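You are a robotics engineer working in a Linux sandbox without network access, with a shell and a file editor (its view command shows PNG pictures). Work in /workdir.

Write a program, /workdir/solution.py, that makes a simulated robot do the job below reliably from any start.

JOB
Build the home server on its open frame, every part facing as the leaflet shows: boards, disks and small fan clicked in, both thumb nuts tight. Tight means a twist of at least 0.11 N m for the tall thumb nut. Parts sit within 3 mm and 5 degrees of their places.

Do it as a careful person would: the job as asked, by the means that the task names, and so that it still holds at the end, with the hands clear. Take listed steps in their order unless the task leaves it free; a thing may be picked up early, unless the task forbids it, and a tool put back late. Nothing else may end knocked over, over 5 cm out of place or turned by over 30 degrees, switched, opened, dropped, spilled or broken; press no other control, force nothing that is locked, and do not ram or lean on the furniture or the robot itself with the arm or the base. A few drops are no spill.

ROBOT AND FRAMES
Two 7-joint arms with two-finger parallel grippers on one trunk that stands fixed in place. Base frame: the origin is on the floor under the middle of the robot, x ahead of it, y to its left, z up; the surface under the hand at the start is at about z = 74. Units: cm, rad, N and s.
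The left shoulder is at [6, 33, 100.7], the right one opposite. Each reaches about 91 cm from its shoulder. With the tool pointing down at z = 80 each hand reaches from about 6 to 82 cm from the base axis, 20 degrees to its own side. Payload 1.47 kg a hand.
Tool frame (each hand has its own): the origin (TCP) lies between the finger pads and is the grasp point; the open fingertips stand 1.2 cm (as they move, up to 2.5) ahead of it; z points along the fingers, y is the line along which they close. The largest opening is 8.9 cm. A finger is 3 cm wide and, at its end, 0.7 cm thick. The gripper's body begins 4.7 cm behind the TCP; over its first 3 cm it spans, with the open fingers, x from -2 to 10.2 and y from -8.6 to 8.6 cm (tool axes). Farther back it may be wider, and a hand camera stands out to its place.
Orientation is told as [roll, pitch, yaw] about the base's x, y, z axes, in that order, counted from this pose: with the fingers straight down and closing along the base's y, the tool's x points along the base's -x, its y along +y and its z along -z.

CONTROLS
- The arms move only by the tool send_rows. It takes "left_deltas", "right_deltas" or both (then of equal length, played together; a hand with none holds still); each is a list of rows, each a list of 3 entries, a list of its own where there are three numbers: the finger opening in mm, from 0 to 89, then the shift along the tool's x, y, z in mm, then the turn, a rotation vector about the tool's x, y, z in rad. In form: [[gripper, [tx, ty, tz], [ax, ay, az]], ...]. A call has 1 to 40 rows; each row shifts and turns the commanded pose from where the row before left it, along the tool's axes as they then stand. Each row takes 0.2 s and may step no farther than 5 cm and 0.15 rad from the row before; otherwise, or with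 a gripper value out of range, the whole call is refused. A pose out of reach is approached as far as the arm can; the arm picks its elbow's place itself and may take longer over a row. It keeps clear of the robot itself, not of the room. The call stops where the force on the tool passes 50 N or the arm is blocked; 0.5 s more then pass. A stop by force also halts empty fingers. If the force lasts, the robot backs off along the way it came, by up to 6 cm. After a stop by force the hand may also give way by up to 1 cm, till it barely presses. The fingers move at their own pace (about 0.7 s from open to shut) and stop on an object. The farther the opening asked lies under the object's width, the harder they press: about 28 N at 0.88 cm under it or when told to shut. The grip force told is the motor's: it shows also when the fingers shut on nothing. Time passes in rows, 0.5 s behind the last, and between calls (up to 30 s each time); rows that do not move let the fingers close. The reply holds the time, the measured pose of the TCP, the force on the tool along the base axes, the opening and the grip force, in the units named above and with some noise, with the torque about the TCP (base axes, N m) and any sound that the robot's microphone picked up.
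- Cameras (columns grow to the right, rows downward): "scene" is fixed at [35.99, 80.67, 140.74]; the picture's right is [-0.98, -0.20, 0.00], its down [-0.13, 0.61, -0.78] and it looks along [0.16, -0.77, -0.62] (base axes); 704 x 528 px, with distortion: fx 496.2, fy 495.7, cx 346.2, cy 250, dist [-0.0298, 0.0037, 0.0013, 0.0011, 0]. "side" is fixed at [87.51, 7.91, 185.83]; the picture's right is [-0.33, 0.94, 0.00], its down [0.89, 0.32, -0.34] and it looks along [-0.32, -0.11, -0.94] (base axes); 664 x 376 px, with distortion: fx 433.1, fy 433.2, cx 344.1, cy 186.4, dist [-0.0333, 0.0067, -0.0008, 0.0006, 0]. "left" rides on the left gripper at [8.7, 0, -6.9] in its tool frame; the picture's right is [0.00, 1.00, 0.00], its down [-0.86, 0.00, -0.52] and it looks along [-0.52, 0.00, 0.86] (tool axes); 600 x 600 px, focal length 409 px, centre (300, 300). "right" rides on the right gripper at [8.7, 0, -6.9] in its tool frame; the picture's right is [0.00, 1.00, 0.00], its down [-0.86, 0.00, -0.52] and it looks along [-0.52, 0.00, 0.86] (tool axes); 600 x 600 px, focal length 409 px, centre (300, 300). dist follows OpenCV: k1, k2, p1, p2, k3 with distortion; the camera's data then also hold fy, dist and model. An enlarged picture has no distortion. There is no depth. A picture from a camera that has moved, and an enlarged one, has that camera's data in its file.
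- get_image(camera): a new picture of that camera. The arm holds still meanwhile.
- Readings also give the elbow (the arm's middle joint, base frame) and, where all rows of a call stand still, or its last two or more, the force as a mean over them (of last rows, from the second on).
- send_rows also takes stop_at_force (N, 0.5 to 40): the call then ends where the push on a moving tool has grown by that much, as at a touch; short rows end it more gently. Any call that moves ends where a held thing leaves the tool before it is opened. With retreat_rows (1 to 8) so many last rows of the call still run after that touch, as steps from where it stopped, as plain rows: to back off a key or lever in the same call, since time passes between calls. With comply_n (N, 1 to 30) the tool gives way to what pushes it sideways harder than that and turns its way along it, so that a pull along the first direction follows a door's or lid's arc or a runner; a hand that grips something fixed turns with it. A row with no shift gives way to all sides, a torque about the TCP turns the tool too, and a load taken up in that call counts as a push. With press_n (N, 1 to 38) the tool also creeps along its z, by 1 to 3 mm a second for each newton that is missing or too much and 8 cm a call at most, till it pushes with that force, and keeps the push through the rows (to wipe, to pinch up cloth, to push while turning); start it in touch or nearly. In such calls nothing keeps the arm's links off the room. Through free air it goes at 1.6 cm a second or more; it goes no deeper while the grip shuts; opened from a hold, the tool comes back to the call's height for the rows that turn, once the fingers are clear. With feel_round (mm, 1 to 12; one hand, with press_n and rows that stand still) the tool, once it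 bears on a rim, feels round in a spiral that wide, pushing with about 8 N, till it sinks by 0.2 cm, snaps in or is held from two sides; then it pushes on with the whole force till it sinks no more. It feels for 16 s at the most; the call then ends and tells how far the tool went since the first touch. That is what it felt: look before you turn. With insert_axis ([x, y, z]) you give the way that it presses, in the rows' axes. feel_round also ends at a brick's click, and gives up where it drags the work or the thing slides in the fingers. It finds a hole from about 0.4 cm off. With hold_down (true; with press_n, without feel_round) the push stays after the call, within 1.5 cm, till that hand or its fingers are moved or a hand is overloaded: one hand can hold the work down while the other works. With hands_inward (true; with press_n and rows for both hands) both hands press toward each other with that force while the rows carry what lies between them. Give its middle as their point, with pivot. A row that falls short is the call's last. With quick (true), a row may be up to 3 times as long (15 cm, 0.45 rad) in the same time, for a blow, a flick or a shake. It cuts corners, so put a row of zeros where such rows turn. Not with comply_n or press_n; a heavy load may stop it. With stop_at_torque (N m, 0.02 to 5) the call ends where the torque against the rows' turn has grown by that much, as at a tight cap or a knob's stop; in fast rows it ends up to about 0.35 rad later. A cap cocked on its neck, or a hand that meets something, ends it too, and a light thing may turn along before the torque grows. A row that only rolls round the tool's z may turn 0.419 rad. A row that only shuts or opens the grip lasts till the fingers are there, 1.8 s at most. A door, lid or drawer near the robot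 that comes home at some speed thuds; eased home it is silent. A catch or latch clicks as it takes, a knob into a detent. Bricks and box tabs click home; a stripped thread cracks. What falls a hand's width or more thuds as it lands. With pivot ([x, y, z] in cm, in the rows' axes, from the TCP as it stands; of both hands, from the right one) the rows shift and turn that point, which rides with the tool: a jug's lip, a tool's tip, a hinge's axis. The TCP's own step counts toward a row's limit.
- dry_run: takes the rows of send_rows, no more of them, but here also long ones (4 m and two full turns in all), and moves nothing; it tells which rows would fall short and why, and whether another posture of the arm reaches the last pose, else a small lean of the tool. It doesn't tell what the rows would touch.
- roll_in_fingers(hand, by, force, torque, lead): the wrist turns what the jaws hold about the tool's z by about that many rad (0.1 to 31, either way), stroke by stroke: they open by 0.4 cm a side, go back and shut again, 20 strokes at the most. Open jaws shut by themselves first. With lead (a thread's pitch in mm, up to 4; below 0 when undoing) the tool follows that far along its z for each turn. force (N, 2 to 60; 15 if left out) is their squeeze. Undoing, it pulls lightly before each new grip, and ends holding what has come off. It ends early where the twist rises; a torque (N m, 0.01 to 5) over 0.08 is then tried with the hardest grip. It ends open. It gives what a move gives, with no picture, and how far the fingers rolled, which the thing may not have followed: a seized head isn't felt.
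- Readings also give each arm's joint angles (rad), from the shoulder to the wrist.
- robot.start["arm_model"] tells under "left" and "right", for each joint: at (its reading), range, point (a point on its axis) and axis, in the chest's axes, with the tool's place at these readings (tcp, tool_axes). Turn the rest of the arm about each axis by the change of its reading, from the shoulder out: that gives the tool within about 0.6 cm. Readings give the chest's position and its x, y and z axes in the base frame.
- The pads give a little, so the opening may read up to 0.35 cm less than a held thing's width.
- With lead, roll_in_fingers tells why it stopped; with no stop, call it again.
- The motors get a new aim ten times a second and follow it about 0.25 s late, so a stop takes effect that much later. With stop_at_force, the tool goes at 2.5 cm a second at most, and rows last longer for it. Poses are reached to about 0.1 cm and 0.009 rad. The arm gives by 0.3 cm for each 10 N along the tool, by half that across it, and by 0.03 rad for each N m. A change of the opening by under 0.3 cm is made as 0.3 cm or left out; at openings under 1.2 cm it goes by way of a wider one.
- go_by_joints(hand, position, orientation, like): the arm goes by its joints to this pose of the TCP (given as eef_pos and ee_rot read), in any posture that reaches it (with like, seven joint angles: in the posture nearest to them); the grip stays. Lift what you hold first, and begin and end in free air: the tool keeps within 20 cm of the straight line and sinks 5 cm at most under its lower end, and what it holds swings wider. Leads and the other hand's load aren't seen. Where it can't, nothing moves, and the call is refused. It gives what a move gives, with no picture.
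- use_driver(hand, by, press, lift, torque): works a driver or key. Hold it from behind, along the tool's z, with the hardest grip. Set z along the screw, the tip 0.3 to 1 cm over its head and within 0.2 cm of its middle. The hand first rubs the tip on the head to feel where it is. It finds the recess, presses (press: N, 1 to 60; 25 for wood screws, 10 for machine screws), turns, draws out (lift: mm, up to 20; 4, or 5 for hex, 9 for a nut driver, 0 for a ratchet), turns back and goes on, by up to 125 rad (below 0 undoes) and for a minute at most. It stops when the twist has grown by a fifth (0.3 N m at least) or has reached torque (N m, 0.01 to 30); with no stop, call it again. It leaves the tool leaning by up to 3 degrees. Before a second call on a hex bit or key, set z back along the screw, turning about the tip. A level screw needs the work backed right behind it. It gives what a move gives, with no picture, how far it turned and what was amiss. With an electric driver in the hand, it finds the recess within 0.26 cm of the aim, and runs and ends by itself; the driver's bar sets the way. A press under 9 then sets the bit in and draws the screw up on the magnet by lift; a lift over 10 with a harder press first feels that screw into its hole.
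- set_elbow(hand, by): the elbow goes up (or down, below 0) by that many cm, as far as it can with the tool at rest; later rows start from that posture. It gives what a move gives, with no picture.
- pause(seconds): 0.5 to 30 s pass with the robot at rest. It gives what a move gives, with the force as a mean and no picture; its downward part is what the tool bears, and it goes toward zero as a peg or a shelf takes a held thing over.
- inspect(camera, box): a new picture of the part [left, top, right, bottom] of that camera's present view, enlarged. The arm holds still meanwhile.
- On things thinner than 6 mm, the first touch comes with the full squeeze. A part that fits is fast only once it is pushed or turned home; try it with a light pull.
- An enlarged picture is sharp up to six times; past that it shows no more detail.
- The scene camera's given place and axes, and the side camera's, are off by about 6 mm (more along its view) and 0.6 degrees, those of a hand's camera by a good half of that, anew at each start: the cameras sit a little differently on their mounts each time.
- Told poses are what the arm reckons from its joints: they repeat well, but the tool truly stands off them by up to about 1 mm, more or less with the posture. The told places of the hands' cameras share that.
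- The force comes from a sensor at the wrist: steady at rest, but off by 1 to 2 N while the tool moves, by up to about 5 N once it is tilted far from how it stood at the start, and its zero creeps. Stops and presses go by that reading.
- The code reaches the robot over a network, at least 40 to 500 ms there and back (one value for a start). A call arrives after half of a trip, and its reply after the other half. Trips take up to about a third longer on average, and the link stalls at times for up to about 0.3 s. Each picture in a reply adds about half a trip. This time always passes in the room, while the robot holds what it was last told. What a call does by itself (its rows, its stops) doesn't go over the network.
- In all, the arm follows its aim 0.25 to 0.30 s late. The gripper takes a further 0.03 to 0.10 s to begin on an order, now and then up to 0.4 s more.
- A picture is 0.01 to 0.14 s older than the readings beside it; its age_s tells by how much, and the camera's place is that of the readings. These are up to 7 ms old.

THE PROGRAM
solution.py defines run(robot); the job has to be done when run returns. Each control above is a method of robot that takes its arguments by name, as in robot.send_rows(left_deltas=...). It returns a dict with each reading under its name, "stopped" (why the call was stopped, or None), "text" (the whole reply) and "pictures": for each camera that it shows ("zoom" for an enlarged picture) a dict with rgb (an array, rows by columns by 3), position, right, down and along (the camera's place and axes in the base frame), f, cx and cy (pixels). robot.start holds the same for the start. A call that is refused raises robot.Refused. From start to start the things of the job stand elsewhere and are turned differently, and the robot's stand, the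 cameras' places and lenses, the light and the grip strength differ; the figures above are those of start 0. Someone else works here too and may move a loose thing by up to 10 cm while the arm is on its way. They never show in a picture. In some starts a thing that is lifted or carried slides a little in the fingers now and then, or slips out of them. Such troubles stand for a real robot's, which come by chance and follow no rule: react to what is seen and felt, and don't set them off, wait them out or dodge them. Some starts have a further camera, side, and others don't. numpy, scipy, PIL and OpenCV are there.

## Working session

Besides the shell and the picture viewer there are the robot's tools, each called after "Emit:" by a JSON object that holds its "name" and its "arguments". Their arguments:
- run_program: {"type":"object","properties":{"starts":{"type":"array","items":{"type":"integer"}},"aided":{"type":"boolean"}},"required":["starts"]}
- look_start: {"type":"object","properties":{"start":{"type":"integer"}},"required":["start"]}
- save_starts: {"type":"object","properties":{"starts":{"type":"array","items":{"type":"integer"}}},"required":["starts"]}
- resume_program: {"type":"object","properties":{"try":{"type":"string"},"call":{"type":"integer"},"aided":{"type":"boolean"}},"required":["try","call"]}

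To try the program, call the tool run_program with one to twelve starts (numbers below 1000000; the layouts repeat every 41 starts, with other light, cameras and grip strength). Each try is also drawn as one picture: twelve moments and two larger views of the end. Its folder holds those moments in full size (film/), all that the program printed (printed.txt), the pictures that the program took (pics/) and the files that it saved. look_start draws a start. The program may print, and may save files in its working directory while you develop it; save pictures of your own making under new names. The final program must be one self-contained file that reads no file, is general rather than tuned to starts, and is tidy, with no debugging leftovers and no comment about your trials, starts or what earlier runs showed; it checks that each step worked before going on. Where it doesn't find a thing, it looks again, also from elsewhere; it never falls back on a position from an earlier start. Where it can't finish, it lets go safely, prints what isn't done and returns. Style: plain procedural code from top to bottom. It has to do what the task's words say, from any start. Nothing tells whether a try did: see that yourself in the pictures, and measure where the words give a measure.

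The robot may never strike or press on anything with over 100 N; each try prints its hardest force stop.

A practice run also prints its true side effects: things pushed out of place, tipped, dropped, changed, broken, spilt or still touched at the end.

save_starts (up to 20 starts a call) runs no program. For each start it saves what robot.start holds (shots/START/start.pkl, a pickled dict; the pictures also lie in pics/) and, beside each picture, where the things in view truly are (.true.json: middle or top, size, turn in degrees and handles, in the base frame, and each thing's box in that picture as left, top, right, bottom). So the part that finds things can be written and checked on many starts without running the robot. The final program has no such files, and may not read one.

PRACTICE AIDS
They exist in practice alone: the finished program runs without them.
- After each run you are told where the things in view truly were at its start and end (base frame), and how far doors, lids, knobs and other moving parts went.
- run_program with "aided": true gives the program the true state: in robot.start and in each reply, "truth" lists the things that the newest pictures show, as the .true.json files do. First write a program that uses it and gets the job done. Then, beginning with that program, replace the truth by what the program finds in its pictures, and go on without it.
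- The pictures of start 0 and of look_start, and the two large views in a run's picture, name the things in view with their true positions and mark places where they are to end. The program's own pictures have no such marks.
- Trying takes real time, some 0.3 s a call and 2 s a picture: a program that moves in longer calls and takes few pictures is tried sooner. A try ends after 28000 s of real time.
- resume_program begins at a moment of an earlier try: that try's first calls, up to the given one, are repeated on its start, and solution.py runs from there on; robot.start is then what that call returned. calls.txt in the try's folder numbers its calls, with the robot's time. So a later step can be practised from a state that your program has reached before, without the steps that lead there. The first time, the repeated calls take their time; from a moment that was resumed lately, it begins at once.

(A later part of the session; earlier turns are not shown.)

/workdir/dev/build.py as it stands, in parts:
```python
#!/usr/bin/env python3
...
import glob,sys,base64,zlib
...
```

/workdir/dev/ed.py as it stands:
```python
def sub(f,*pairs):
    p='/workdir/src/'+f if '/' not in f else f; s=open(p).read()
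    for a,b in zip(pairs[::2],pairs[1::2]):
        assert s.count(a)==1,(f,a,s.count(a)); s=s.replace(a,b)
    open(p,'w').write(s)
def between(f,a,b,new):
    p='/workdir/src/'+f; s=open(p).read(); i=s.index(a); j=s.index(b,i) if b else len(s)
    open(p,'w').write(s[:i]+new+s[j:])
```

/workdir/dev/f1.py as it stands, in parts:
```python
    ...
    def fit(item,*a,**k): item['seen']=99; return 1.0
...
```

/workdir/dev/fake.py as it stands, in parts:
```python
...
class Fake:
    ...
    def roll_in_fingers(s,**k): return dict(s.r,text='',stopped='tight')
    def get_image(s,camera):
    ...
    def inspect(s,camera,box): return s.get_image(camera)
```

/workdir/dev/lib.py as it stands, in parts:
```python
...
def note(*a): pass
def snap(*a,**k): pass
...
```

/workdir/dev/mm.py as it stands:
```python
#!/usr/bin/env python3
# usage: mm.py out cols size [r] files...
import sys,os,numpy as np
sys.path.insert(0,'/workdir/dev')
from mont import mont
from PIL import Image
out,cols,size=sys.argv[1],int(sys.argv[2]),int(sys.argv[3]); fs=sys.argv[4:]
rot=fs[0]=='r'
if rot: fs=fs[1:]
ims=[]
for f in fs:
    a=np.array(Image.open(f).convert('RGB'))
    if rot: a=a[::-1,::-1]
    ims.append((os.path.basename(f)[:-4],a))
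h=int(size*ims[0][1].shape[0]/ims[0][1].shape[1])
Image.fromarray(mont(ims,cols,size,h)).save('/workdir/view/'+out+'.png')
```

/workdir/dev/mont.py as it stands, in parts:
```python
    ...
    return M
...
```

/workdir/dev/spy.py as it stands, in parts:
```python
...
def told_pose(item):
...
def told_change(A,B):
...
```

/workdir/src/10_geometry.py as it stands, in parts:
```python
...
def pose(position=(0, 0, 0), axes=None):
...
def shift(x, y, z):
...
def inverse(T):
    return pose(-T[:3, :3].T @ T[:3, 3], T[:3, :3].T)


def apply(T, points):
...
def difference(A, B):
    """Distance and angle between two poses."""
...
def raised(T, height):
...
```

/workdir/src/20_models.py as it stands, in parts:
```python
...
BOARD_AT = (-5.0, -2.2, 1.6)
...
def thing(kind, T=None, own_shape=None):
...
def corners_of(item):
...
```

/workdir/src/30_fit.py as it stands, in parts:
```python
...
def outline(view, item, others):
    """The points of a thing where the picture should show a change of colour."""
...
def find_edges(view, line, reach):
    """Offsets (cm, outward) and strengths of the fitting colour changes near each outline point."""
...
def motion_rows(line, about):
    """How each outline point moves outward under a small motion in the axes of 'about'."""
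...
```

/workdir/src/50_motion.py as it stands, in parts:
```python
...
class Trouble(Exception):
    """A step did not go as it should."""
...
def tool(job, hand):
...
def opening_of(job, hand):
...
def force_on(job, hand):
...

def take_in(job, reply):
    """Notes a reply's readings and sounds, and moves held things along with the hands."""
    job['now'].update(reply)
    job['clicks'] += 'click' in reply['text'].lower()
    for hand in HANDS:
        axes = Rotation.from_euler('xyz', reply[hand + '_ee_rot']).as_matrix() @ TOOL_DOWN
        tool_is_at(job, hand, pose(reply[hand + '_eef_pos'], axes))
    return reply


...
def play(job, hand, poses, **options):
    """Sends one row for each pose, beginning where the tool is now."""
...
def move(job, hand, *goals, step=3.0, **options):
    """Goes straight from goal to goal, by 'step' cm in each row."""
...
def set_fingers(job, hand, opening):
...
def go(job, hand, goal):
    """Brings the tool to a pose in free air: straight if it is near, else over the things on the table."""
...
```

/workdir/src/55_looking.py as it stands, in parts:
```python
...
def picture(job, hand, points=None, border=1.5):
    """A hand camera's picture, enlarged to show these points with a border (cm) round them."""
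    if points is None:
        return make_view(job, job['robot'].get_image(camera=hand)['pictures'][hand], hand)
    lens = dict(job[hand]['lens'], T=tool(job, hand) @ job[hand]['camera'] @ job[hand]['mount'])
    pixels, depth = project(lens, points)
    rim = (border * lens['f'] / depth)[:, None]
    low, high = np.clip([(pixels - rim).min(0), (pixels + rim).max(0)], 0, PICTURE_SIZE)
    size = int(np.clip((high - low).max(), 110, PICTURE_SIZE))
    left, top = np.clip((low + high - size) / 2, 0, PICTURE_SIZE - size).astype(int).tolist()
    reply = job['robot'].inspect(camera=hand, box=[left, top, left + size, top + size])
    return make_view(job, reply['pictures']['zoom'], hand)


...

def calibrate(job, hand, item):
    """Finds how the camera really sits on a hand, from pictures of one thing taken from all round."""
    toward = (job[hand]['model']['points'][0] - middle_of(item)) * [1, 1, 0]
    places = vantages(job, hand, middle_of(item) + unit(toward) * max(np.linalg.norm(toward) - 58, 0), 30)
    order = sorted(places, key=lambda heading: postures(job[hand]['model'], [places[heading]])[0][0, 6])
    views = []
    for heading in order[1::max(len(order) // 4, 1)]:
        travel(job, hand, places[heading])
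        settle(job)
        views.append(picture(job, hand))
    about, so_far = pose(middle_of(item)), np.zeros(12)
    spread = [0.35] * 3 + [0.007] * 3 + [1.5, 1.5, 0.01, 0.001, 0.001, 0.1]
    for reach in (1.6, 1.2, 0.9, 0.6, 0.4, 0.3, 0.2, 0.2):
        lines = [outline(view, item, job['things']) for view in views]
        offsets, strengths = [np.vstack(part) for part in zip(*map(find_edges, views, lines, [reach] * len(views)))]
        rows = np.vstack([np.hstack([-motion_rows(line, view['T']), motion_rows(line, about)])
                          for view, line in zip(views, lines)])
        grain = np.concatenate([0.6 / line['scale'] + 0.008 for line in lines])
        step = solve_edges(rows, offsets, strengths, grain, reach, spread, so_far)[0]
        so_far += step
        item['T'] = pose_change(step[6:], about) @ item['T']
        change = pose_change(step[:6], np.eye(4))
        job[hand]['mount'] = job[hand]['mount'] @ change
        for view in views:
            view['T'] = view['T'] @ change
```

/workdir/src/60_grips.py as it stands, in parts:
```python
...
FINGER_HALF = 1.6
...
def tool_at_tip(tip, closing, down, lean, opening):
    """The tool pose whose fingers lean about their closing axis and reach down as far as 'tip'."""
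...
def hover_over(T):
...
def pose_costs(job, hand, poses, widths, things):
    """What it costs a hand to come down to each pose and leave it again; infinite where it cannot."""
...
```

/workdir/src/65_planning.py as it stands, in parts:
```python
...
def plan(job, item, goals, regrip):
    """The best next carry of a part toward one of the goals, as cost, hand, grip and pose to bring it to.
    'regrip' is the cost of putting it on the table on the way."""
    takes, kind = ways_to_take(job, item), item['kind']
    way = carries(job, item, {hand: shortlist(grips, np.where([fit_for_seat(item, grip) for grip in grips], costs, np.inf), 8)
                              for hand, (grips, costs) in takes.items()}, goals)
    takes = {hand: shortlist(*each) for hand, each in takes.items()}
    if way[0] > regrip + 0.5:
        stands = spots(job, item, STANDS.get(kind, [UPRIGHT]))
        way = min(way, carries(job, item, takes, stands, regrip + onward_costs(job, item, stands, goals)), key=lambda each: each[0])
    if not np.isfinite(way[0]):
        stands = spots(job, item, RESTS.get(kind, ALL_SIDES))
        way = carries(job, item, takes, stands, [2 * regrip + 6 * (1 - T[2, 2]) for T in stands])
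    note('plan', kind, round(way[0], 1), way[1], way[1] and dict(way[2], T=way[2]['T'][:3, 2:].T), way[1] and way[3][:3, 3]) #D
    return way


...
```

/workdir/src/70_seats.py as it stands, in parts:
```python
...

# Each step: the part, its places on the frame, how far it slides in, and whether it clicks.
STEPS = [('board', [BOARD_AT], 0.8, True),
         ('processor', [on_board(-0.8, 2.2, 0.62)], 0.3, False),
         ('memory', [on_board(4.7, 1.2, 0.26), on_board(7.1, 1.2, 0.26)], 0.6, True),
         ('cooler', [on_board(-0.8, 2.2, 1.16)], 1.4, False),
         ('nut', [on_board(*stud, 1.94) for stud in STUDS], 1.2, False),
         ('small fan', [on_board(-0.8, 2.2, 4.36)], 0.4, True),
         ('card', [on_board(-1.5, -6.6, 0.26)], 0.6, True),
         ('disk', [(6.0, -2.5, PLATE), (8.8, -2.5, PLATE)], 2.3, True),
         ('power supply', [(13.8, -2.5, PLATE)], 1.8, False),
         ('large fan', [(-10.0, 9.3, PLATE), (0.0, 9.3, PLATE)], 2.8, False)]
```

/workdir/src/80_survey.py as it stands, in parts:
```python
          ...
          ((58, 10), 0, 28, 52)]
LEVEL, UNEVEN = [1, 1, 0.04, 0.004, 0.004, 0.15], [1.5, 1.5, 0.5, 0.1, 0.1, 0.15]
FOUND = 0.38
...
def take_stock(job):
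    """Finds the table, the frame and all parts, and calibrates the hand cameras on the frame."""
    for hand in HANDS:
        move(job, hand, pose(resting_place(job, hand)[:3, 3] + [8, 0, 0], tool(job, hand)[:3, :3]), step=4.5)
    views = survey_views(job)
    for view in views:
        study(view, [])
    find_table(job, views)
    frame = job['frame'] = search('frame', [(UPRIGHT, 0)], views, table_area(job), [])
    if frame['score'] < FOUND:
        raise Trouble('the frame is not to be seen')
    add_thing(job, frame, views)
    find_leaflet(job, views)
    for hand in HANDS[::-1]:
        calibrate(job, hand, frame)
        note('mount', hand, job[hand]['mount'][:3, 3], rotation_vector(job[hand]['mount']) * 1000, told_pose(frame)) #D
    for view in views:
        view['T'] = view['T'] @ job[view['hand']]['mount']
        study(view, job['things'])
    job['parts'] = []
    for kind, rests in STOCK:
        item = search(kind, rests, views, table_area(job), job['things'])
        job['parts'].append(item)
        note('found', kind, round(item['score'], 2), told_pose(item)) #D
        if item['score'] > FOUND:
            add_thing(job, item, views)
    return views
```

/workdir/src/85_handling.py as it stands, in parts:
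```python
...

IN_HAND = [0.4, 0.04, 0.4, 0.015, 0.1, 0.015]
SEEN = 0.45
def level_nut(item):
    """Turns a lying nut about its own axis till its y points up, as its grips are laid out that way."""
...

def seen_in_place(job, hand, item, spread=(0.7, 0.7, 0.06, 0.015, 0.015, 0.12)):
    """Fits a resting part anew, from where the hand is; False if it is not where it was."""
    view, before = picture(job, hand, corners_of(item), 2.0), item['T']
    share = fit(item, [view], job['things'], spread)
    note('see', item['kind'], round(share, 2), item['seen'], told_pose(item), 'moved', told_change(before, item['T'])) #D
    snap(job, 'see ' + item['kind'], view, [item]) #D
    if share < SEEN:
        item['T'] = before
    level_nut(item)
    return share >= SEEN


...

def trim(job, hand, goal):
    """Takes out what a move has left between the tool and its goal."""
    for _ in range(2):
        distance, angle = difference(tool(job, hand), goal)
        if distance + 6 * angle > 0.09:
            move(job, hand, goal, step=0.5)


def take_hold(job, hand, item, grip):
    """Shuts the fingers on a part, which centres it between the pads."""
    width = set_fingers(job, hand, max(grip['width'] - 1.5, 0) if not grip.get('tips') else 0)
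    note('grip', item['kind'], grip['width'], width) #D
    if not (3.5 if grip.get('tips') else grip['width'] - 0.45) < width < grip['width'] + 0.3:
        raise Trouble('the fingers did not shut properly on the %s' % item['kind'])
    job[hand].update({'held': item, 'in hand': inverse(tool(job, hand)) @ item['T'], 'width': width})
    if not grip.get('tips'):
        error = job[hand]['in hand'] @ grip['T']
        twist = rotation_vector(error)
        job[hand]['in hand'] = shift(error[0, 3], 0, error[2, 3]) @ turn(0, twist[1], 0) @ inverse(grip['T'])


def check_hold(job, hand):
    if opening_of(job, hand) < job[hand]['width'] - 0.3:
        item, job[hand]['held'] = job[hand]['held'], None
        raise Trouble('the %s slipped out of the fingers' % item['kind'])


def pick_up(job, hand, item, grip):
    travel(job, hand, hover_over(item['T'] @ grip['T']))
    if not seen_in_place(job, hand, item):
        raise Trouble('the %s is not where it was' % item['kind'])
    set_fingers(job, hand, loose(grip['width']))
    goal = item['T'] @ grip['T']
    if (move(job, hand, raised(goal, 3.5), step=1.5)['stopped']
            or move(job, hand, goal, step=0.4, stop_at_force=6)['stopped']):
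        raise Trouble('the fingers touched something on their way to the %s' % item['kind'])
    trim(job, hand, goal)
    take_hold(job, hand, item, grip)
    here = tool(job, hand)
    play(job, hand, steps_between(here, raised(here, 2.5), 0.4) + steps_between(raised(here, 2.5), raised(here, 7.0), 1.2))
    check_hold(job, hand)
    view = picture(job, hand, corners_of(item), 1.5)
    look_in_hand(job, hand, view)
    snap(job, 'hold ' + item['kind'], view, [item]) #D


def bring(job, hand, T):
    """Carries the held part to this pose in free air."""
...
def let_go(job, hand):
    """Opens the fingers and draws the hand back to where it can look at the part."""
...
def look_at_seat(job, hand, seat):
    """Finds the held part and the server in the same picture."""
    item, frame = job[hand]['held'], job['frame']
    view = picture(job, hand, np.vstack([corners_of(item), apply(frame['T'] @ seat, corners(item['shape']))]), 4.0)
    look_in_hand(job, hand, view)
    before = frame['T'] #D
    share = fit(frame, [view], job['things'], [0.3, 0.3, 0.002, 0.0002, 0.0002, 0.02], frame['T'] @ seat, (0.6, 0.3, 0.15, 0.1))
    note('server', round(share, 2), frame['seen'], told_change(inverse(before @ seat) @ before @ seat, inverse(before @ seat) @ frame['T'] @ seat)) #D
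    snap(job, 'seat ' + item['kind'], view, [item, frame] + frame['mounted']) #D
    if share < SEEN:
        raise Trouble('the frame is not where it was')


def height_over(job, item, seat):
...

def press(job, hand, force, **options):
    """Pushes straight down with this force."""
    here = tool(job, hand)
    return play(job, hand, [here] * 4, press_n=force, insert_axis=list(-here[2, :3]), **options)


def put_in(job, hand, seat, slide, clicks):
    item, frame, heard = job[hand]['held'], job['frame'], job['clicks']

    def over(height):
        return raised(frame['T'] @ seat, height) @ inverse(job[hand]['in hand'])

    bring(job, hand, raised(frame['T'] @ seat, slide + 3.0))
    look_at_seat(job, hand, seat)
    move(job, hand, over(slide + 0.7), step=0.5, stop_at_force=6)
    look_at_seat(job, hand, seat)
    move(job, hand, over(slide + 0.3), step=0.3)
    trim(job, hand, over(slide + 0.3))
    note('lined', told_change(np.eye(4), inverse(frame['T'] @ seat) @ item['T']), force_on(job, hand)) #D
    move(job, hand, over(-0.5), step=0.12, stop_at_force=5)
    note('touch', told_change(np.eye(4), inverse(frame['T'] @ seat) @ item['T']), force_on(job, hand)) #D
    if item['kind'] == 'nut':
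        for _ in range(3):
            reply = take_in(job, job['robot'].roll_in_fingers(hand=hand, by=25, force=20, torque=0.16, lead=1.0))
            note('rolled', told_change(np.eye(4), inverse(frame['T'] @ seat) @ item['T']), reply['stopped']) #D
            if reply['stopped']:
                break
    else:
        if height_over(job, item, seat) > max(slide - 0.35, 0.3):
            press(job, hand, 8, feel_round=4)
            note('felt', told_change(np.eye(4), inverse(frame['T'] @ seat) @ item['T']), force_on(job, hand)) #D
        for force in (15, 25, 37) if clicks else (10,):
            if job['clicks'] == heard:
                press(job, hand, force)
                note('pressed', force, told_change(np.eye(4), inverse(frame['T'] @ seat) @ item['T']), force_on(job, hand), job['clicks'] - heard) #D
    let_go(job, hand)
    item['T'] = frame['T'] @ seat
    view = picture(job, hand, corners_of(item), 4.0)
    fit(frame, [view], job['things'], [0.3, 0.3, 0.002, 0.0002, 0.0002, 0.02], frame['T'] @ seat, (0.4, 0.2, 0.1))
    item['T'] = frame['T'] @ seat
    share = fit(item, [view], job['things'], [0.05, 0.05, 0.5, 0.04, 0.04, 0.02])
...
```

```bash
cd /workdir/runs && grep -A12 "plan nut" 012_start26/log.txt | cut -c1-150 | head -16; grep -A14 "plan cooler" 012_start26/log.txt | cut -c1-150; grep "pressed\|touch" 012_start1/log.txt | head -12; cd 012_start26; python3 ../../dev/mm.py a 4 450 s19* s20*; ls s19* s20*
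```

```text
182 335 plan nut 5.9 left {'T': array([[ 0.  , -0.87, -0.5 ],
       [ 0.  ,  2.34,  3.82]]), 'width': np.float64(1.64), 'down': array([ 0., -1.,  0.]), 'cost': np.float64(0.37250000000000005)} [42.1 -5.1 74. ]
185 341 see nut 0.77 111 [61.75 31.23 74.74] yaw -31.8 tilt 90.1 moved (-0.03 -0.05 0.01 | 0.1 -0.0 -1.5)
189 347 grip nut 1.64 1.68
191 350 in hand nut 0.93 67 (-0.09 -0.06 0.04 | 0.4 -0.7 -0.6) 1.68
195 357 in hand nut 0.0 0 (0.00 0.00 0.00 | 0.0 0.0 0.0) 1.65
197 361 down nut (-0.01 -0.06 0.02 | 0.3 -0.1 0.1) [ 0.   0.2 -0.2]
200 364 see nut 0.79 101 [42.82 -5.17 76.05] yaw 89.9 tilt 1.3 moved (0.67 -0.05 -0.05 | 1.0 -0.2 -0.1)
200 364 plan nut 0.8 left {'T': array([[ 0. ,  0. , -1. ],
       [ 0. ,  0. ,  5.5]]), 'width': np.float64(1.64), 'down': array([ 0.,  0., -1.]), 'cost': np.float64(0.0)} [55.66 12.81 77.14]
204 372 see nut 0.13 70 [42.54 -5.09 76.05] yaw 90.3 tilt 1.4 moved (-0.29 0.09 0.00 | 0.1 0.3 0.4)
204 372 TROUBLE nut the nut is not where it was
206 375 CHECKPOINT
206 375 plan nut 5.8 left {'T': array([[ 0.  , -0.87, -0.5 ],
       [ 0.  ,  2.34,  3.82]]), 'width': np.float64(1.64), 'down': array([ 0., -1.,  0.]), 'cost': np.float64(0.37250000000000005)} [42.1  2.1 74. ]
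209 382 see nut 0.98 81 [53.12 42.32 74.7 ] yaw -18.1 tilt 89.5 moved (-0.23 -0.02 -0.02 | -0.5 0.2 1.6)
155 283 plan cooler 0.1 left {'T': array([[ 0.  ,  0.  , -1.  ],
       [ 0.  ,  0.  ,  3.82]]), 'width': np.float64(5.56), 'down': array([-0., -0., -1.]), 'cost': np.float64(0.0)} [60.14 13.28 76.42]
159 288 see cooler 0.9 184 [42.01 23.31 75.62] yaw 7.0 tilt 1.1 moved (-0.17 -0.10 0.06 | 1.0 0.1 -0.4)
165 296 grip cooler 5.56 5.6
167 299 in hand cooler 0.8 86 (-0.11 0.00 -0.07 | 0.0 -0.3 -0.1) 5.6
171 304 in hand cooler 0.78 68 (0.35 0.01 -0.28 | 0.1 4.3 0.1) 5.6
171 304 server 0.67 472 (0.05 -0.02 0.00 | 0.0 -0.0 -0.1)
173 306 in hand cooler 0.88 74 (-0.03 -0.01 0.02 | 0.1 -0.3 -0.1) 5.6
173 306 server 0.48 315 (0.12 -0.10 0.00 | 0.0 -0.0 -0.1)
176 310 lined (-0.02 0.18 1.75 | 0.4 -0.0 0.3) [ 8.5  1.  -0.4]
177 312 touch (-0.04 0.18 1.09 | 0.5 -0.1 0.1) [ 1.5  0.2 -2.5]
178 330 felt (-0.12 0.40 0.66 | 3.1 0.0 0.0) [-1.2  1.9  4.9]
179 331 pressed 10 (-0.09 0.38 0.66 | 3.1 0.0 -0.0) [-1.4  2.2  7.8] 0
182 335 SEATED cooler 0.82 76 (-0.01 -0.07 -1.14 | -1.3 1.1 1.2) 0
182 335 CHECKPOINT
64 152 touch (-0.05 0.01 0.44 | 0.2 -0.1 -0.4) [ 0.1 -0.5 -2.1]
65 153 pressed 15 (-0.03 -0.03 0.40 | 0.0 -0.4 -0.5) [-7.7  1.9 12.6] 0
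66 155 pressed 25 (-0.05 -0.01 0.27 | 0.1 -0.3 -0.4) [-13.1   3.2  22. ] 0
67 156 pressed 37 (-0.04 0.09 0.08 | 0.1 -0.2 -0.5) [-14.6   4.   30.9] 0
86 185 touch (0.06 0.08 0.21 | 0.0 0.1 -0.0) [-0.1 -0.4  0.4]
87 187 pressed 10 (0.07 0.10 0.17 | 0.4 -0.2 -0.2) [-3.7  0.6  9.7] 0
110 225 touch (0.02 0.03 0.79 | 0.4 0.2 0.2) [-1.2  0.1  0.3]
112 235 pressed 15 (0.06 -0.10 0.54 | 0.9 0.1 -0.3) [-2.1  1.6 13.7] 0
113 237 pressed 25 (0.10 -0.03 0.42 | 1.4 0.2 -0.3) [-9.   4.4 26.1] 0
114 238 pressed 37 (0.07 0.21 -0.17 | 1.9 0.1 -0.3) [-9.4  5.2 30.8] 0
138 278 touch (0.00 -0.06 0.50 | -0.1 -0.2 0.2) [-0.3 -0.1  1. ]
140 297 pressed 15 (0.11 -0.12 0.25 | 1.4 -0.2 0.5) [ 6.8  5.5 14.5] 0
s191_hold_nut.jpg
s200_see_nut.jpg
s204_see_nut.jpg
s209_see_nut.jpg
```

View /workdir/view/a.png

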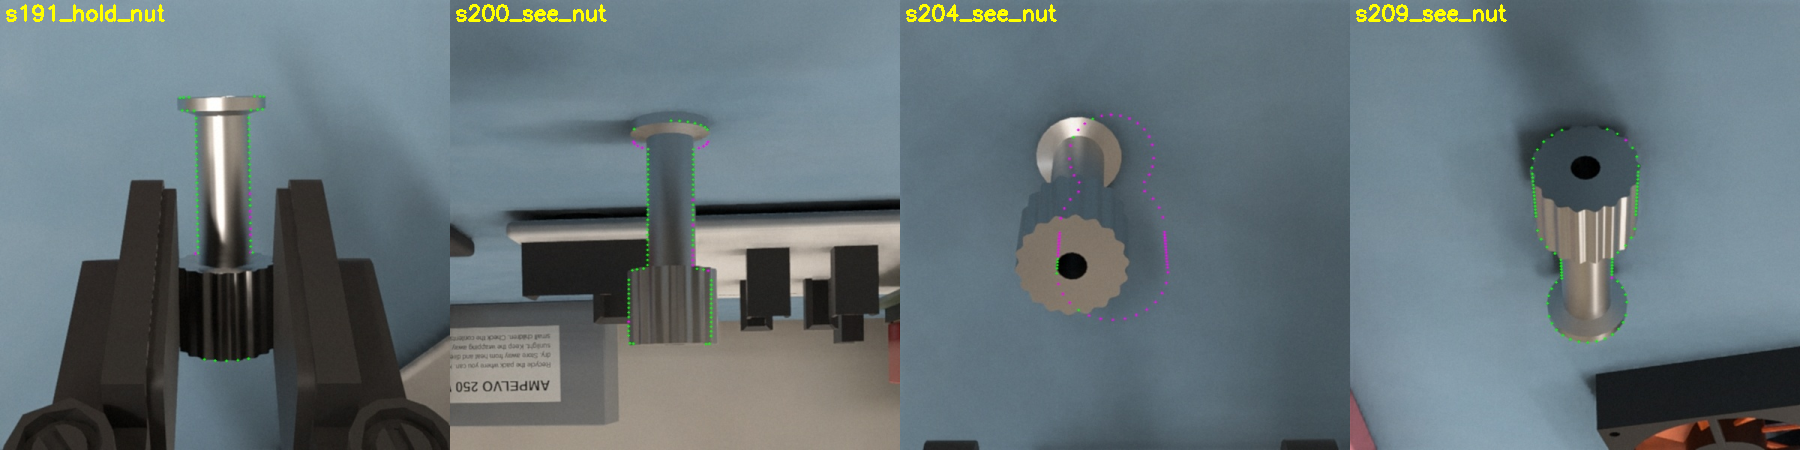

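```bash
cd /workdir/dev && python3 - <<'E'
from ed import *
sub('10_geometry.py',"    return pose(-T[:3, :3].T @ T[:3, 3], T[:3, :3].T)","    return np.linalg.inv(T)")
sub('50_motion.py',"    job['clicks'] += 'click' in reply['text'].lower()\n","    hear(job, reply)\n",
"def take_in(","""def hear(job, reply):
    heard = ' '.join(line for line in reply['text'].lower().split('\\n') if line.startswith('heard'))
    job['clicks'] += 'snap' in heard or 'click' in heard
    return reply


def take_in(""")
sub('55_looking.py',"job['robot'].get_image(camera=hand)['pictures']","hear(job, job['robot'].get_image(camera=hand))['pictures']",
"reply = job['robot'].inspect(camera=hand, box=[left, top, left + size, top + size])","reply = hear(job, job['robot'].inspect(camera=hand, box=[left, top, left + size, top + size]))",
"def calibrate(job, hand, item):","def calibrate(job, hand, item, wide_views):","- 58, 0), 30)","- 56, 0), 24)",
"    views = []\n    for heading in order","    views = list(wide_views)\n    for heading in order",
"""        lines = [outline(view, item, job['things']) for view in views]
        offsets, strengths = [np.vstack(part) for part in zip(*map(find_edges, views, lines, [reach] * len(views)))]
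        rows = np.vstack([np.hstack([-motion_rows(line, view['T']), motion_rows(line, about)])
                          for view, line in zip(views, lines)])
        grain = np.concatenate([0.6 / line['scale'] + 0.008 for line in lines])
""","""        lines = [(view, outline(view, item, job['things'])) for view in views]
        lines = [(view, line) for view, line in lines if len(line['points']) >= 4]
        offsets, strengths = [np.vstack(part) for part in zip(*[find_edges(view, line, reach) for view, line in lines])]
        rows = np.vstack([np.hstack([-motion_rows(line, view['T']), motion_rows(line, about)]) for view, line in lines])
        grain = np.concatenate([0.6 / line['scale'] + 0.008 for _, line in lines])
""","[1.5, 1.5, 0.01, 0.001, 0.001, 0.1]","[1.5, 1.5, 1e-4, 1e-5, 1e-5, 0.1]")
sub('80_survey.py',"LEVEL, UNEVEN = [1, 1, 0.04, 0.004, 0.004, 0.15]","LEVEL, UNEVEN = [1, 1, 1e-4, 1e-5, 1e-5, 0.15]",
"calibrate(job, hand, frame)\n","calibrate(job, hand, frame, [view for view in views if view['hand'] == hand])\n",
"        view['T'] = view['T'] @ job[view['hand']]['mount']\n","")
sub('70_seats.py',"# Each step: the part, its places on the frame, how far it slides in, and whether it clicks.","# Each step: the part, its places on the frame, how far it slides in, and where to press it till it clicks.",
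"[BOARD_AT], 0.8, True)","[BOARD_AT], 0.7, (1.7, -1.4, 0.16))","0.3, False)","0.3, None)","0.26)], 0.6, True),\n         ('cooler'","0.26)], 0.6, (0, 0, 3.4)),\n         ('cooler'",
"1.4, False)","1.4, None)","1.2, False)","1.2, None)","0.4, True)","0.4, (0, 0, 1.4))","0.6, True)","0.6, (0, 0, 5.6))","2.3, True)","2.2, (0, 0, 7.0))","1.8, False)","1.6, None)","2.8, False)","2.6, None)")
sub('85_handling.py',"IN_HAND = [0.4, 0.04, 0.4, 0.015, 0.1, 0.015]","HELD_FAST, SLID = [0.15, 0.05, 0.03, 0.005, 0.008, 0.008], [0.5, 0.05, 0.6, 0.01, 0.15, 0.01]")
between('85_handling.py',"def seen_in_place","def trim",'''def seen_in_place(job, hand, item):
    """Fits a resting part anew, from where the hand is; False if it is not where it was."""
    view, before = picture(job, hand, corners_of(item), 2.5), item['T']
    spread = [0.7, 0.7, 0.1, 0.015, 0.015, 0.12] if item['kind'] == 'board' else [0.7, 0.7, 0.01, 0.006, 0.006, 0.12]
    tries = []
    for x, y in [(0, 0), (0.7, 0), (-0.7, 0), (0, 0.7), (0, -0.7)]:
        item['T'] = shift(x, y, 0) @ before
        tries.append((fit(item, [view], job['things'], spread), item['T']))
        if tries[-1][0] > 0.7:
            break
    share, item['T'] = max(tries, key=lambda each: each[0])
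    note('see', item['kind'], round(share, 2), item['seen'], len(tries), told_pose(item), 'moved', told_change(before, item['T'])) #D
    snap(job, 'see ' + item['kind'], view, [item]) #D
    if share < SEEN:
        item['T'] = before
    level_nut(item)
    return share >= SEEN


def look_in_hand(job, hand, view):
    """Finds how the held part sits in the fingers, where it may have slid."""
    item, here = job[hand]['held'], tool(job, hand)
    before, points = item['T'], corners_of(item)
    share = fit(item, [view], job['things'], HELD_FAST, here, (0.4, 0.2, 0.12, 0.1))
    note('in hand', item['kind'], round(share, 2), item['seen'], told_change(inverse(here) @ before, inverse(here) @ item['T']), opening_of(job, hand)) #D
    if item['seen'] >= 12 and (share < 0.6 or np.abs(corners_of(item) - points).max() > 0.3):
        slid = thing(item['kind'], before)
        better = fit(slid, [view], [each for each in job['things'] if each is not item], SLID, here, (1.2, 0.8, 0.4, 0.2, 0.12, 0.1))
        note('  SLID?', round(better, 2), slid['seen'], told_change(inverse(here) @ before, inverse(here) @ slid['T'])) #D
        if better > share + 0.05:
            item['T'], share = slid['T'], better
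    job[hand]['in hand'] = inverse(here) @ item['T']
    return share


''')
sub('85_handling.py',"""    take_hold(job, hand, item, grip)
    here""","""    take_hold(job, hand, item, grip)
    view = picture(job, hand, corners_of(item), 1.5)
    look_in_hand(job, hand, view)
    snap(job, 'hold ' + item['kind'], view, [item]) #D
    here""","""    check_hold(job, hand)
    view = picture(job, hand, corners_of(item), 1.5)
    look_in_hand(job, hand, view)
    snap(job, 'hold ' + item['kind'], view, [item]) #D
""","    check_hold(job, hand)\n",
"""    if not seen_in_place(job, hand, item):
        raise Trouble('the %s did not stay as it was put down' % item['kind'])
""","")
between('85_handling.py',"def press(",None,'''def press(job, hand, force, **options):
    """Pushes straight down with this force."""
    here = tool(job, hand)
    return play(job, hand, [here] * 4, press_n=force, insert_axis=list(-here[2, :3]), **options)


def pressing_pose(job, hand, item, point):
    """The tool pose in which the shut fingers bear on this point of a part."""
    poses, axes = [], item['T'][:3, :3]
    for way, lean in itertools.product([1, -1], np.radians([0, -15, 15, -30, 30, -45, 45])):
        for closing in way * axes.T[{'board': [1], 'card': [0, 1]}.get(item['kind'], [0, 1])]:
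            T = tool_at_tip(apply(item['T'], point), closing, -axes[:, 2], lean, 0)
            edge = np.sign(lean) * FINGER_HALF * np.cos(lean) * (1 - abs(lean) / 0.78) * np.cross(closing, -axes[:, 2])
            poses.append(shift(*edge) @ T)
    poses = np.array(poses)
    costs = pose_costs(job, hand, raised(poses, 0.1), np.zeros(len(poses)), [each for each in job['things'] if each is not item])
    costs += [0.3 * difference(T, tool(job, hand))[1] for T in poses]
    if not np.isfinite(costs.min()):
        raise Trouble('the %s cannot be pressed' % item['kind'])
    return poses[costs.argmin()]


def click_in(job, hand, item, point):
    """Presses a part home with the shut fingers."""
    heard, goal = job['clicks'], pressing_pose(job, hand, item, point)
    set_fingers(job, hand, 0)
    go(job, hand, raised(goal, 2.5))
    move(job, hand, raised(goal, 0.9), step=0.5, stop_at_force=5)
    trim(job, hand, raised(goal, 0.9))
    move(job, hand, raised(goal, -0.5), step=0.15, stop_at_force=4)
    note('tip', told_change(goal, tool(job, hand)), force_on(job, hand), goal[:3, 2]) #D
    for force in (12, 22, 30, 38):
        if job['clicks'] == heard:
            press(job, hand, force, comply_n=2)
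            note('pressed', force, told_change(goal, tool(job, hand)), force_on(job, hand), job['clicks'] - heard) #D
    here = tool(job, hand)
    move(job, hand, raised(here, 4.0), hover_over(here), step=1.2)


def put_in(job, hand, seat, slide, point):
    item, frame, heard = job[hand]['held'], job['frame'], job['clicks']

    def over(height):
        return raised(frame['T'] @ seat, height) @ inverse(job[hand]['in hand'])

    bring(job, hand, raised(frame['T'] @ seat, slide + 3.0))
    look_at_seat(job, hand, seat)
    move(job, hand, over(slide + 0.5), step=0.5, stop_at_force=6)
    look_at_seat(job, hand, seat)
    trim(job, hand, over(slide + 0.5))
    note('lined', told_change(np.eye(4), inverse(frame['T'] @ seat) @ item['T']), force_on(job, hand)) #D
    move(job, hand, over(-0.5), step=0.12, stop_at_force=5)
    note('touch', told_change(np.eye(4), inverse(frame['T'] @ seat) @ item['T']), force_on(job, hand)) #D
    if item['kind'] == 'nut':
        for _ in range(3):
            reply = take_in(job, job['robot'].roll_in_fingers(hand=hand, by=25, force=20, torque=0.16, lead=1.0))
            note('rolled', told_change(np.eye(4), inverse(frame['T'] @ seat) @ item['T']), reply['stopped']) #D
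            if reply['stopped']:
                break
    else:
        if height_over(job, item, seat) > max(slide - 0.2, 0.45):
            press(job, hand, 8, feel_round=4)
            note('felt', told_change(np.eye(4), inverse(frame['T'] @ seat) @ item['T']), force_on(job, hand)) #D
        press(job, hand, 10, comply_n=2)
        note('pressed', 10, told_change(np.eye(4), inverse(frame['T'] @ seat) @ item['T']), force_on(job, hand), job['clicks'] - heard) #D
    let_go(job, hand)
    item['T'] = frame['T'] @ seat
    if point and job['clicks'] == heard:
        click_in(job, hand, item, point)
    view = picture(job, hand, corners_of(item), 4.0)
    fit(frame, [view], job['things'], [0.3, 0.3, 1e-4, 1e-5, 1e-5, 0.02], frame['T'] @ seat, (0.4, 0.2, 0.1))
    item['T'] = frame['T'] @ seat
    share = fit(item, [view], job['things'], [0.05, 0.05, 0.2, 0.02, 0.02, 0.02], reaches=(0.4, 0.2, 0.1))
    note('SEATED', item['kind'], round(share, 2), item['seen'], told_change(np.eye(4), inverse(frame['T'] @ seat) @ item['T']), job['clicks'] - heard) #D
    snap(job, 'in ' + item['kind'], view, [item]) #D
    item['T'] = frame['T'] @ seat
    frame['mounted'].append(item)
''')
sub('85_handling.py',"[0.3, 0.3, 0.002, 0.0002, 0.0002, 0.02]","[0.3, 0.3, 1e-4, 1e-5, 1e-5, 0.02]")
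sub('65_planning.py',"way[1] and dict(way[2], T=way[2]['T'][:3, 2:].T)","way[1] and (way[2]['T'][:3, 2], way[2]['T'][:3, 3], round(float(way[2]['width']), 1))")
E
sed -i 's/item=\[p for p in job\[.parts.\] if p\[.kind.\]==kind and p\[.score.\]>FOUND\]/item=[p for p in job["parts"] if p["kind"]==kind and p["score"]>FOUND]/' x2.py; cd ..; python3 dev/build.py dev/x2.py && python3 dev/f1.py 1
```

```text
1536 lines
396 512 SEATED large fan 1.0 99 (0.00 0.00 0.00 | 0.0 0.0 0.0) 0
```

Emit:
{"name": "run_program", "arguments": {"starts": [1,7,26]}}

```text
start 1: the program ran to its end; ended at 1154 s after 487 calls; force stops 0; side effects: none; picture: runs/013_start1/film.png
truly, at the start (base frame, cm): open computer frame middle [58.2, 9.2, 75.7], turned -92.0 degrees; processor middle [52.2, 34.0, 75.3], turned -97.0 degrees; copper cooler middle [52.0, 56.1, 75.8], turned 90.0 degrees; large case fan middle [60.2, -23.3, 78.0], turned -78.0 degrees; large case fan middle [73.5, -23.8, 78.0], turned -115.0 degrees; power supply middle [68.2, -13.3, 78.1], turned -95.0 degrees; motherboard middle [65.9, 39.7, 77.1], turned -80.0 degrees; small orange fan middle [41.9, 54.7, 74.7], turned -66.0 degrees; tall thumb nut middle [40.4, -7.0, 74.8], turned -150.0 degrees; tall thumb nut middle [42.4, 45.6, 74.8], turned -152.0 degrees; red memory stick middle [46.4, -15.1, 76.3], turned -83.0 degrees; blue disk middle [47.8, -27.5, 78.1], turned -83.0 degrees; red memory stick middle [46.8, -19.2, 76.3], turned -83.0 degrees; blue disk middle [48.3, -31.7, 78.1], turned -83.0 degrees; network card middle [71.1, -39.3, 74.7], turned 137.0 degrees; slotted parts holder middle [47.3, -23.4, 75.2], turned -83.0 degrees
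truly, at the end (base frame, cm): open computer frame middle [58.2, 9.2, 75.7], turned -92.0 degrees; processor middle [58.3, 15.1, 76.5], turned -91.0 degrees; copper cooler middle [58.3, 15.0, 78.6], turned -92.0 degrees; large case fan middle [67.5, 9.0, 78.8], turned -92.0 degrees; large case fan middle [67.8, 18.9, 78.8], turned -92.0 degrees; power supply middle [55.3, -4.5, 78.9], turned -92.0 degrees; motherboard middle [56.1, 14.3, 77.3], turned -92.0 degrees; small orange fan middle [58.3, 15.0, 80.7], turned 178.0 degrees; tall thumb nut middle [54.0, 15.1, 79.6], turned -102.0 degrees; tall thumb nut middle [62.6, 14.9, 79.6], turned -101.0 degrees; red memory stick middle [57.2, 9.6, 77.6], turned 88.0 degrees; blue disk middle [55.4, 0.5, 78.3], turned 88.0 degrees; red memory stick middle [57.1, 7.2, 77.6], turned 88.0 degrees; blue disk middle [55.5, 3.3, 78.3], turned 89.0 degrees; network card middle [49.6, 16.0, 79.2], turned -92.0 degrees; black foam pad middle [52.2, 34.0, 74.5], turned -97.0 degrees

start 7: the program crashed; ended at 381 s after 210 calls; force stops 0; side effects: pc nut0 is still touched; picture: runs/013_start7/film.png
truly, at the start (base frame, cm): open computer frame middle [51.5, 5.0, 75.7], turned -90.0 degrees; processor middle [30.5, 27.3, 75.3], turned -74.0 degrees; copper cooler middle [40.1, 34.9, 75.8], turned -89.0 degrees; large case fan middle [53.9, -29.7, 78.0], turned -75.0 degrees; large case fan middle [70.1, -19.4, 78.0], turned -56.0 degrees; power supply middle [70.1, -5.7, 78.1], turned -152.0 degrees; motherboard middle [57.9, 33.2, 77.1], turned 97.0 degrees; small orange fan middle [41.7, 45.4, 74.7], turned 92.0 degrees; tall thumb nut middle [38.8, 53.3, 74.8], turned 135.0 degrees;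 tall thumb nut middle [35.2, 15.6, 74.8], turned 13.0 degrees; red memory stick middle [38.5, -19.1, 76.3], turned -95.0 degrees; blue disk middle [37.4, -31.7, 78.1], turned -95.0 degrees; red memory stick middle [38.2, -23.3, 76.3], turned -95.0 degrees; blue disk middle [37.1, -35.8, 78.1], turned -95.0 degrees; network card middle [54.8, -18.6, 74.7], turned 58.0 degrees; slotted parts holder middle [37.8, -27.5, 75.2], turned -95.0 degrees
truly, at the end (base frame, cm): open computer frame middle [51.5, 5.0, 75.7], turned -90.0 degrees; processor middle [51.5, 10.8, 76.5], turned -90.0 degrees; copper cooler middle [51.6, 10.7, 78.6], turned 90.0 degrees; large case fan middle [53.9, -29.7, 78.0], turned -75.0 degrees; large case fan middle [70.1, -19.4, 78.0], turned -56.0 degrees; power supply middle [70.1, -5.7, 78.1], turned -152.0 degrees; motherboard middle [49.3, 10.0, 77.3], turned -90.0 degrees; small orange fan middle [41.7, 45.4, 74.7], turned 92.0 degrees; tall thumb nut middle [38.8, 53.3, 85.3], turned 135.0 degrees; tall thumb nut middle [35.2, 15.6, 74.8], turned 13.0 degrees; red memory stick middle [50.5, 2.9, 77.6], turned 90.0 degrees; blue disk middle [37.4, -31.7, 78.1], turned -95.0 degrees; red memory stick middle [50.5, 5.3, 77.6], turned 90.0 degrees; blue disk middle [37.1, -35.8, 78.1], turned -95.0 degrees; network card middle [54.8, -18.6, 74.7], turned 58.0 degrees; pink foam pad middle [54.7, 34.3, 74.7], turned -109.0 degrees
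Traceback (most recent call last):
  File "solution.py", line 1528, in run
    put_down(job,hand,T)
    ~~~~~~~~^^^^^^^^^^^^
  File "solution.py", line 1356, in put_down
    bring(job, hand, raised(T, 3.0))
    ~~~~~^^^^^^^^^^^^^^^^^^^^^^^^^^^
  File "solution.py", line 1343, in bring
    travel(job, hand, goal)
    ~~~~~~^^^^^^^^^^^^^^^^^
  File "solution.py", line 806, in travel
    go(job, hand, goal)
    ~~^^^^^^^^^^^^^^^^^
  File "solution.py", line 786, in go
    reply = swing(job, hand, T, like)
  File "solution.py", line 742, in swing
    return take_in(job, job['robot'].go_by_joints(hand=hand, position=list(goal[:3, 3]), orientation=list(angles),
                        ~~~~~~~~~~~~~~~~~~~~~~~~~^^^^^^^^^^^^^^^^^^^^^^^^^^^^^^^^^^^^^^^^^^^^^^^^^^^^^^^^^^^^^^^^^
  File "solution.py", line 1490, in call
    try: rep=getattr(s.r,name)(**k)
             ~~~~~~~~~~~~~~~~~^^^^^
Refused: it found no way there; nothing moved

start 26: the program crashed; ended at 526 s after 235 calls; force stops 0; side effects: pc nut1 is still touched; picture: runs/013_start26/film.png
truly, at the start (base frame, cm): open computer frame middle [60.5, 7.4, 75.7], turned -86.0 degrees; processor middle [45.8, 36.6, 75.3], turned -76.0 degrees; copper cooler middle [42.0, 23.4, 75.8], turned 7.0 degrees; large case fan middle [62.4, -27.4, 78.0], turned -72.0 degrees; large case fan middle [76.7, -24.1, 78.0], turned -103.0 degrees; power supply middle [84.1, -16.2, 78.1], turned 9.0 degrees; motherboard middle [67.8, 47.2, 77.1], turned 75.0 degrees; small orange fan middle [52.5, 50.9, 74.7], turned 176.0 degrees; tall thumb nut middle [61.6, 31.3, 74.8], turned -28.0 degrees; tall thumb nut middle [53.0, 42.4, 74.8], turned -18.0 degrees; red memory stick middle [48.3, -13.3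, 76.3], turned -90.0 degrees; blue disk middle [48.2, -25.9, 78.1], turned -90.0 degrees; red memory stick middle [48.3, -17.5, 76.3], turned -90.0 degrees; blue disk middle [48.2, -30.1, 78.1], turned -90.0 degrees; network card middle [56.2, -40.1, 74.7], turned 5.0 degrees; slotted parts holder middle [48.2, -21.7, 75.2], turned -90.0 degrees
truly, at the end (base frame, cm): open computer frame middle [60.5, 7.4, 75.7], turned -86.0 degrees; processor middle [60.1, 13.2, 76.5], turned -86.0 degrees; copper cooler middle [60.2, 13.2, 78.6], turned 94.0 degrees; large case fan middle [62.4, -27.4, 78.0], turned -72.0 degrees; large case fan middle [76.7, -24.1, 78.0], turned -103.0 degrees; power supply middle [84.1, -16.2, 78.1], turned 9.0 degrees; motherboard middle [58.0, 12.3, 77.3], turned -86.0 degrees; small orange fan middle [52.5, 50.9, 74.7], turned 176.0 degrees; tall thumb nut middle [55.9, 13.0, 79.6], turned -96.0 degrees; tall thumb nut middle [50.4, 26.9, 86.7], turned -8.0 degrees; red memory stick middle [59.5, 7.7, 77.6], turned 94.0 degrees; blue disk middle [48.2, -25.9, 78.1], turned -91.0 degrees; red memory stick middle [57.2, -6.2, 75.1], turned 64.0 degrees; blue disk middle [48.2, -30.1, 78.1], turned -91.0 degrees; network card middle [56.2, -40.1, 74.7], turned 5.0 degrees; black foam pad middle [45.8, 36.6, 74.5], turned -76.0 degrees
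Traceback (most recent call last):
  File "solution.py", line 1528, in run
    put_down(job,hand,T)
    ~~~~~~~~^^^^^^^^^^^^
  File "solution.py", line 1356, in put_down
    bring(job, hand, raised(T, 3.0))
    ~~~~~^^^^^^^^^^^^^^^^^^^^^^^^^^^
  File "solution.py", line 1343, in bring
    travel(job, hand, goal)
    ~~~~~~^^^^^^^^^^^^^^^^^
  File "solution.py", line 806, in travel
    go(job, hand, goal)
    ~~^^^^^^^^^^^^^^^^^
  File "solution.py", line 786, in go
    reply = swing(job, hand, T, like)
  File "solution.py", line 742, in swing
    return take_in(job, job['robot'].go_by_joints(hand=hand, position=list(goal[:3, 3]), orientation=list(angles),
                        ~~~~~~~~~~~~~~~~~~~~~~~~~^^^^^^^^^^^^^^^^^^^^^^^^^^^^^^^^^^^^^^^^^^^^^^^^^^^^^^^^^^^^^^^^^
  File "solution.py", line 1490, in call
    try: rep=getattr(s.r,name)(**k)
             ~~~~~~~~~~~~~~~~~^^^^^
Refused: it found no way there; nothing moved
```

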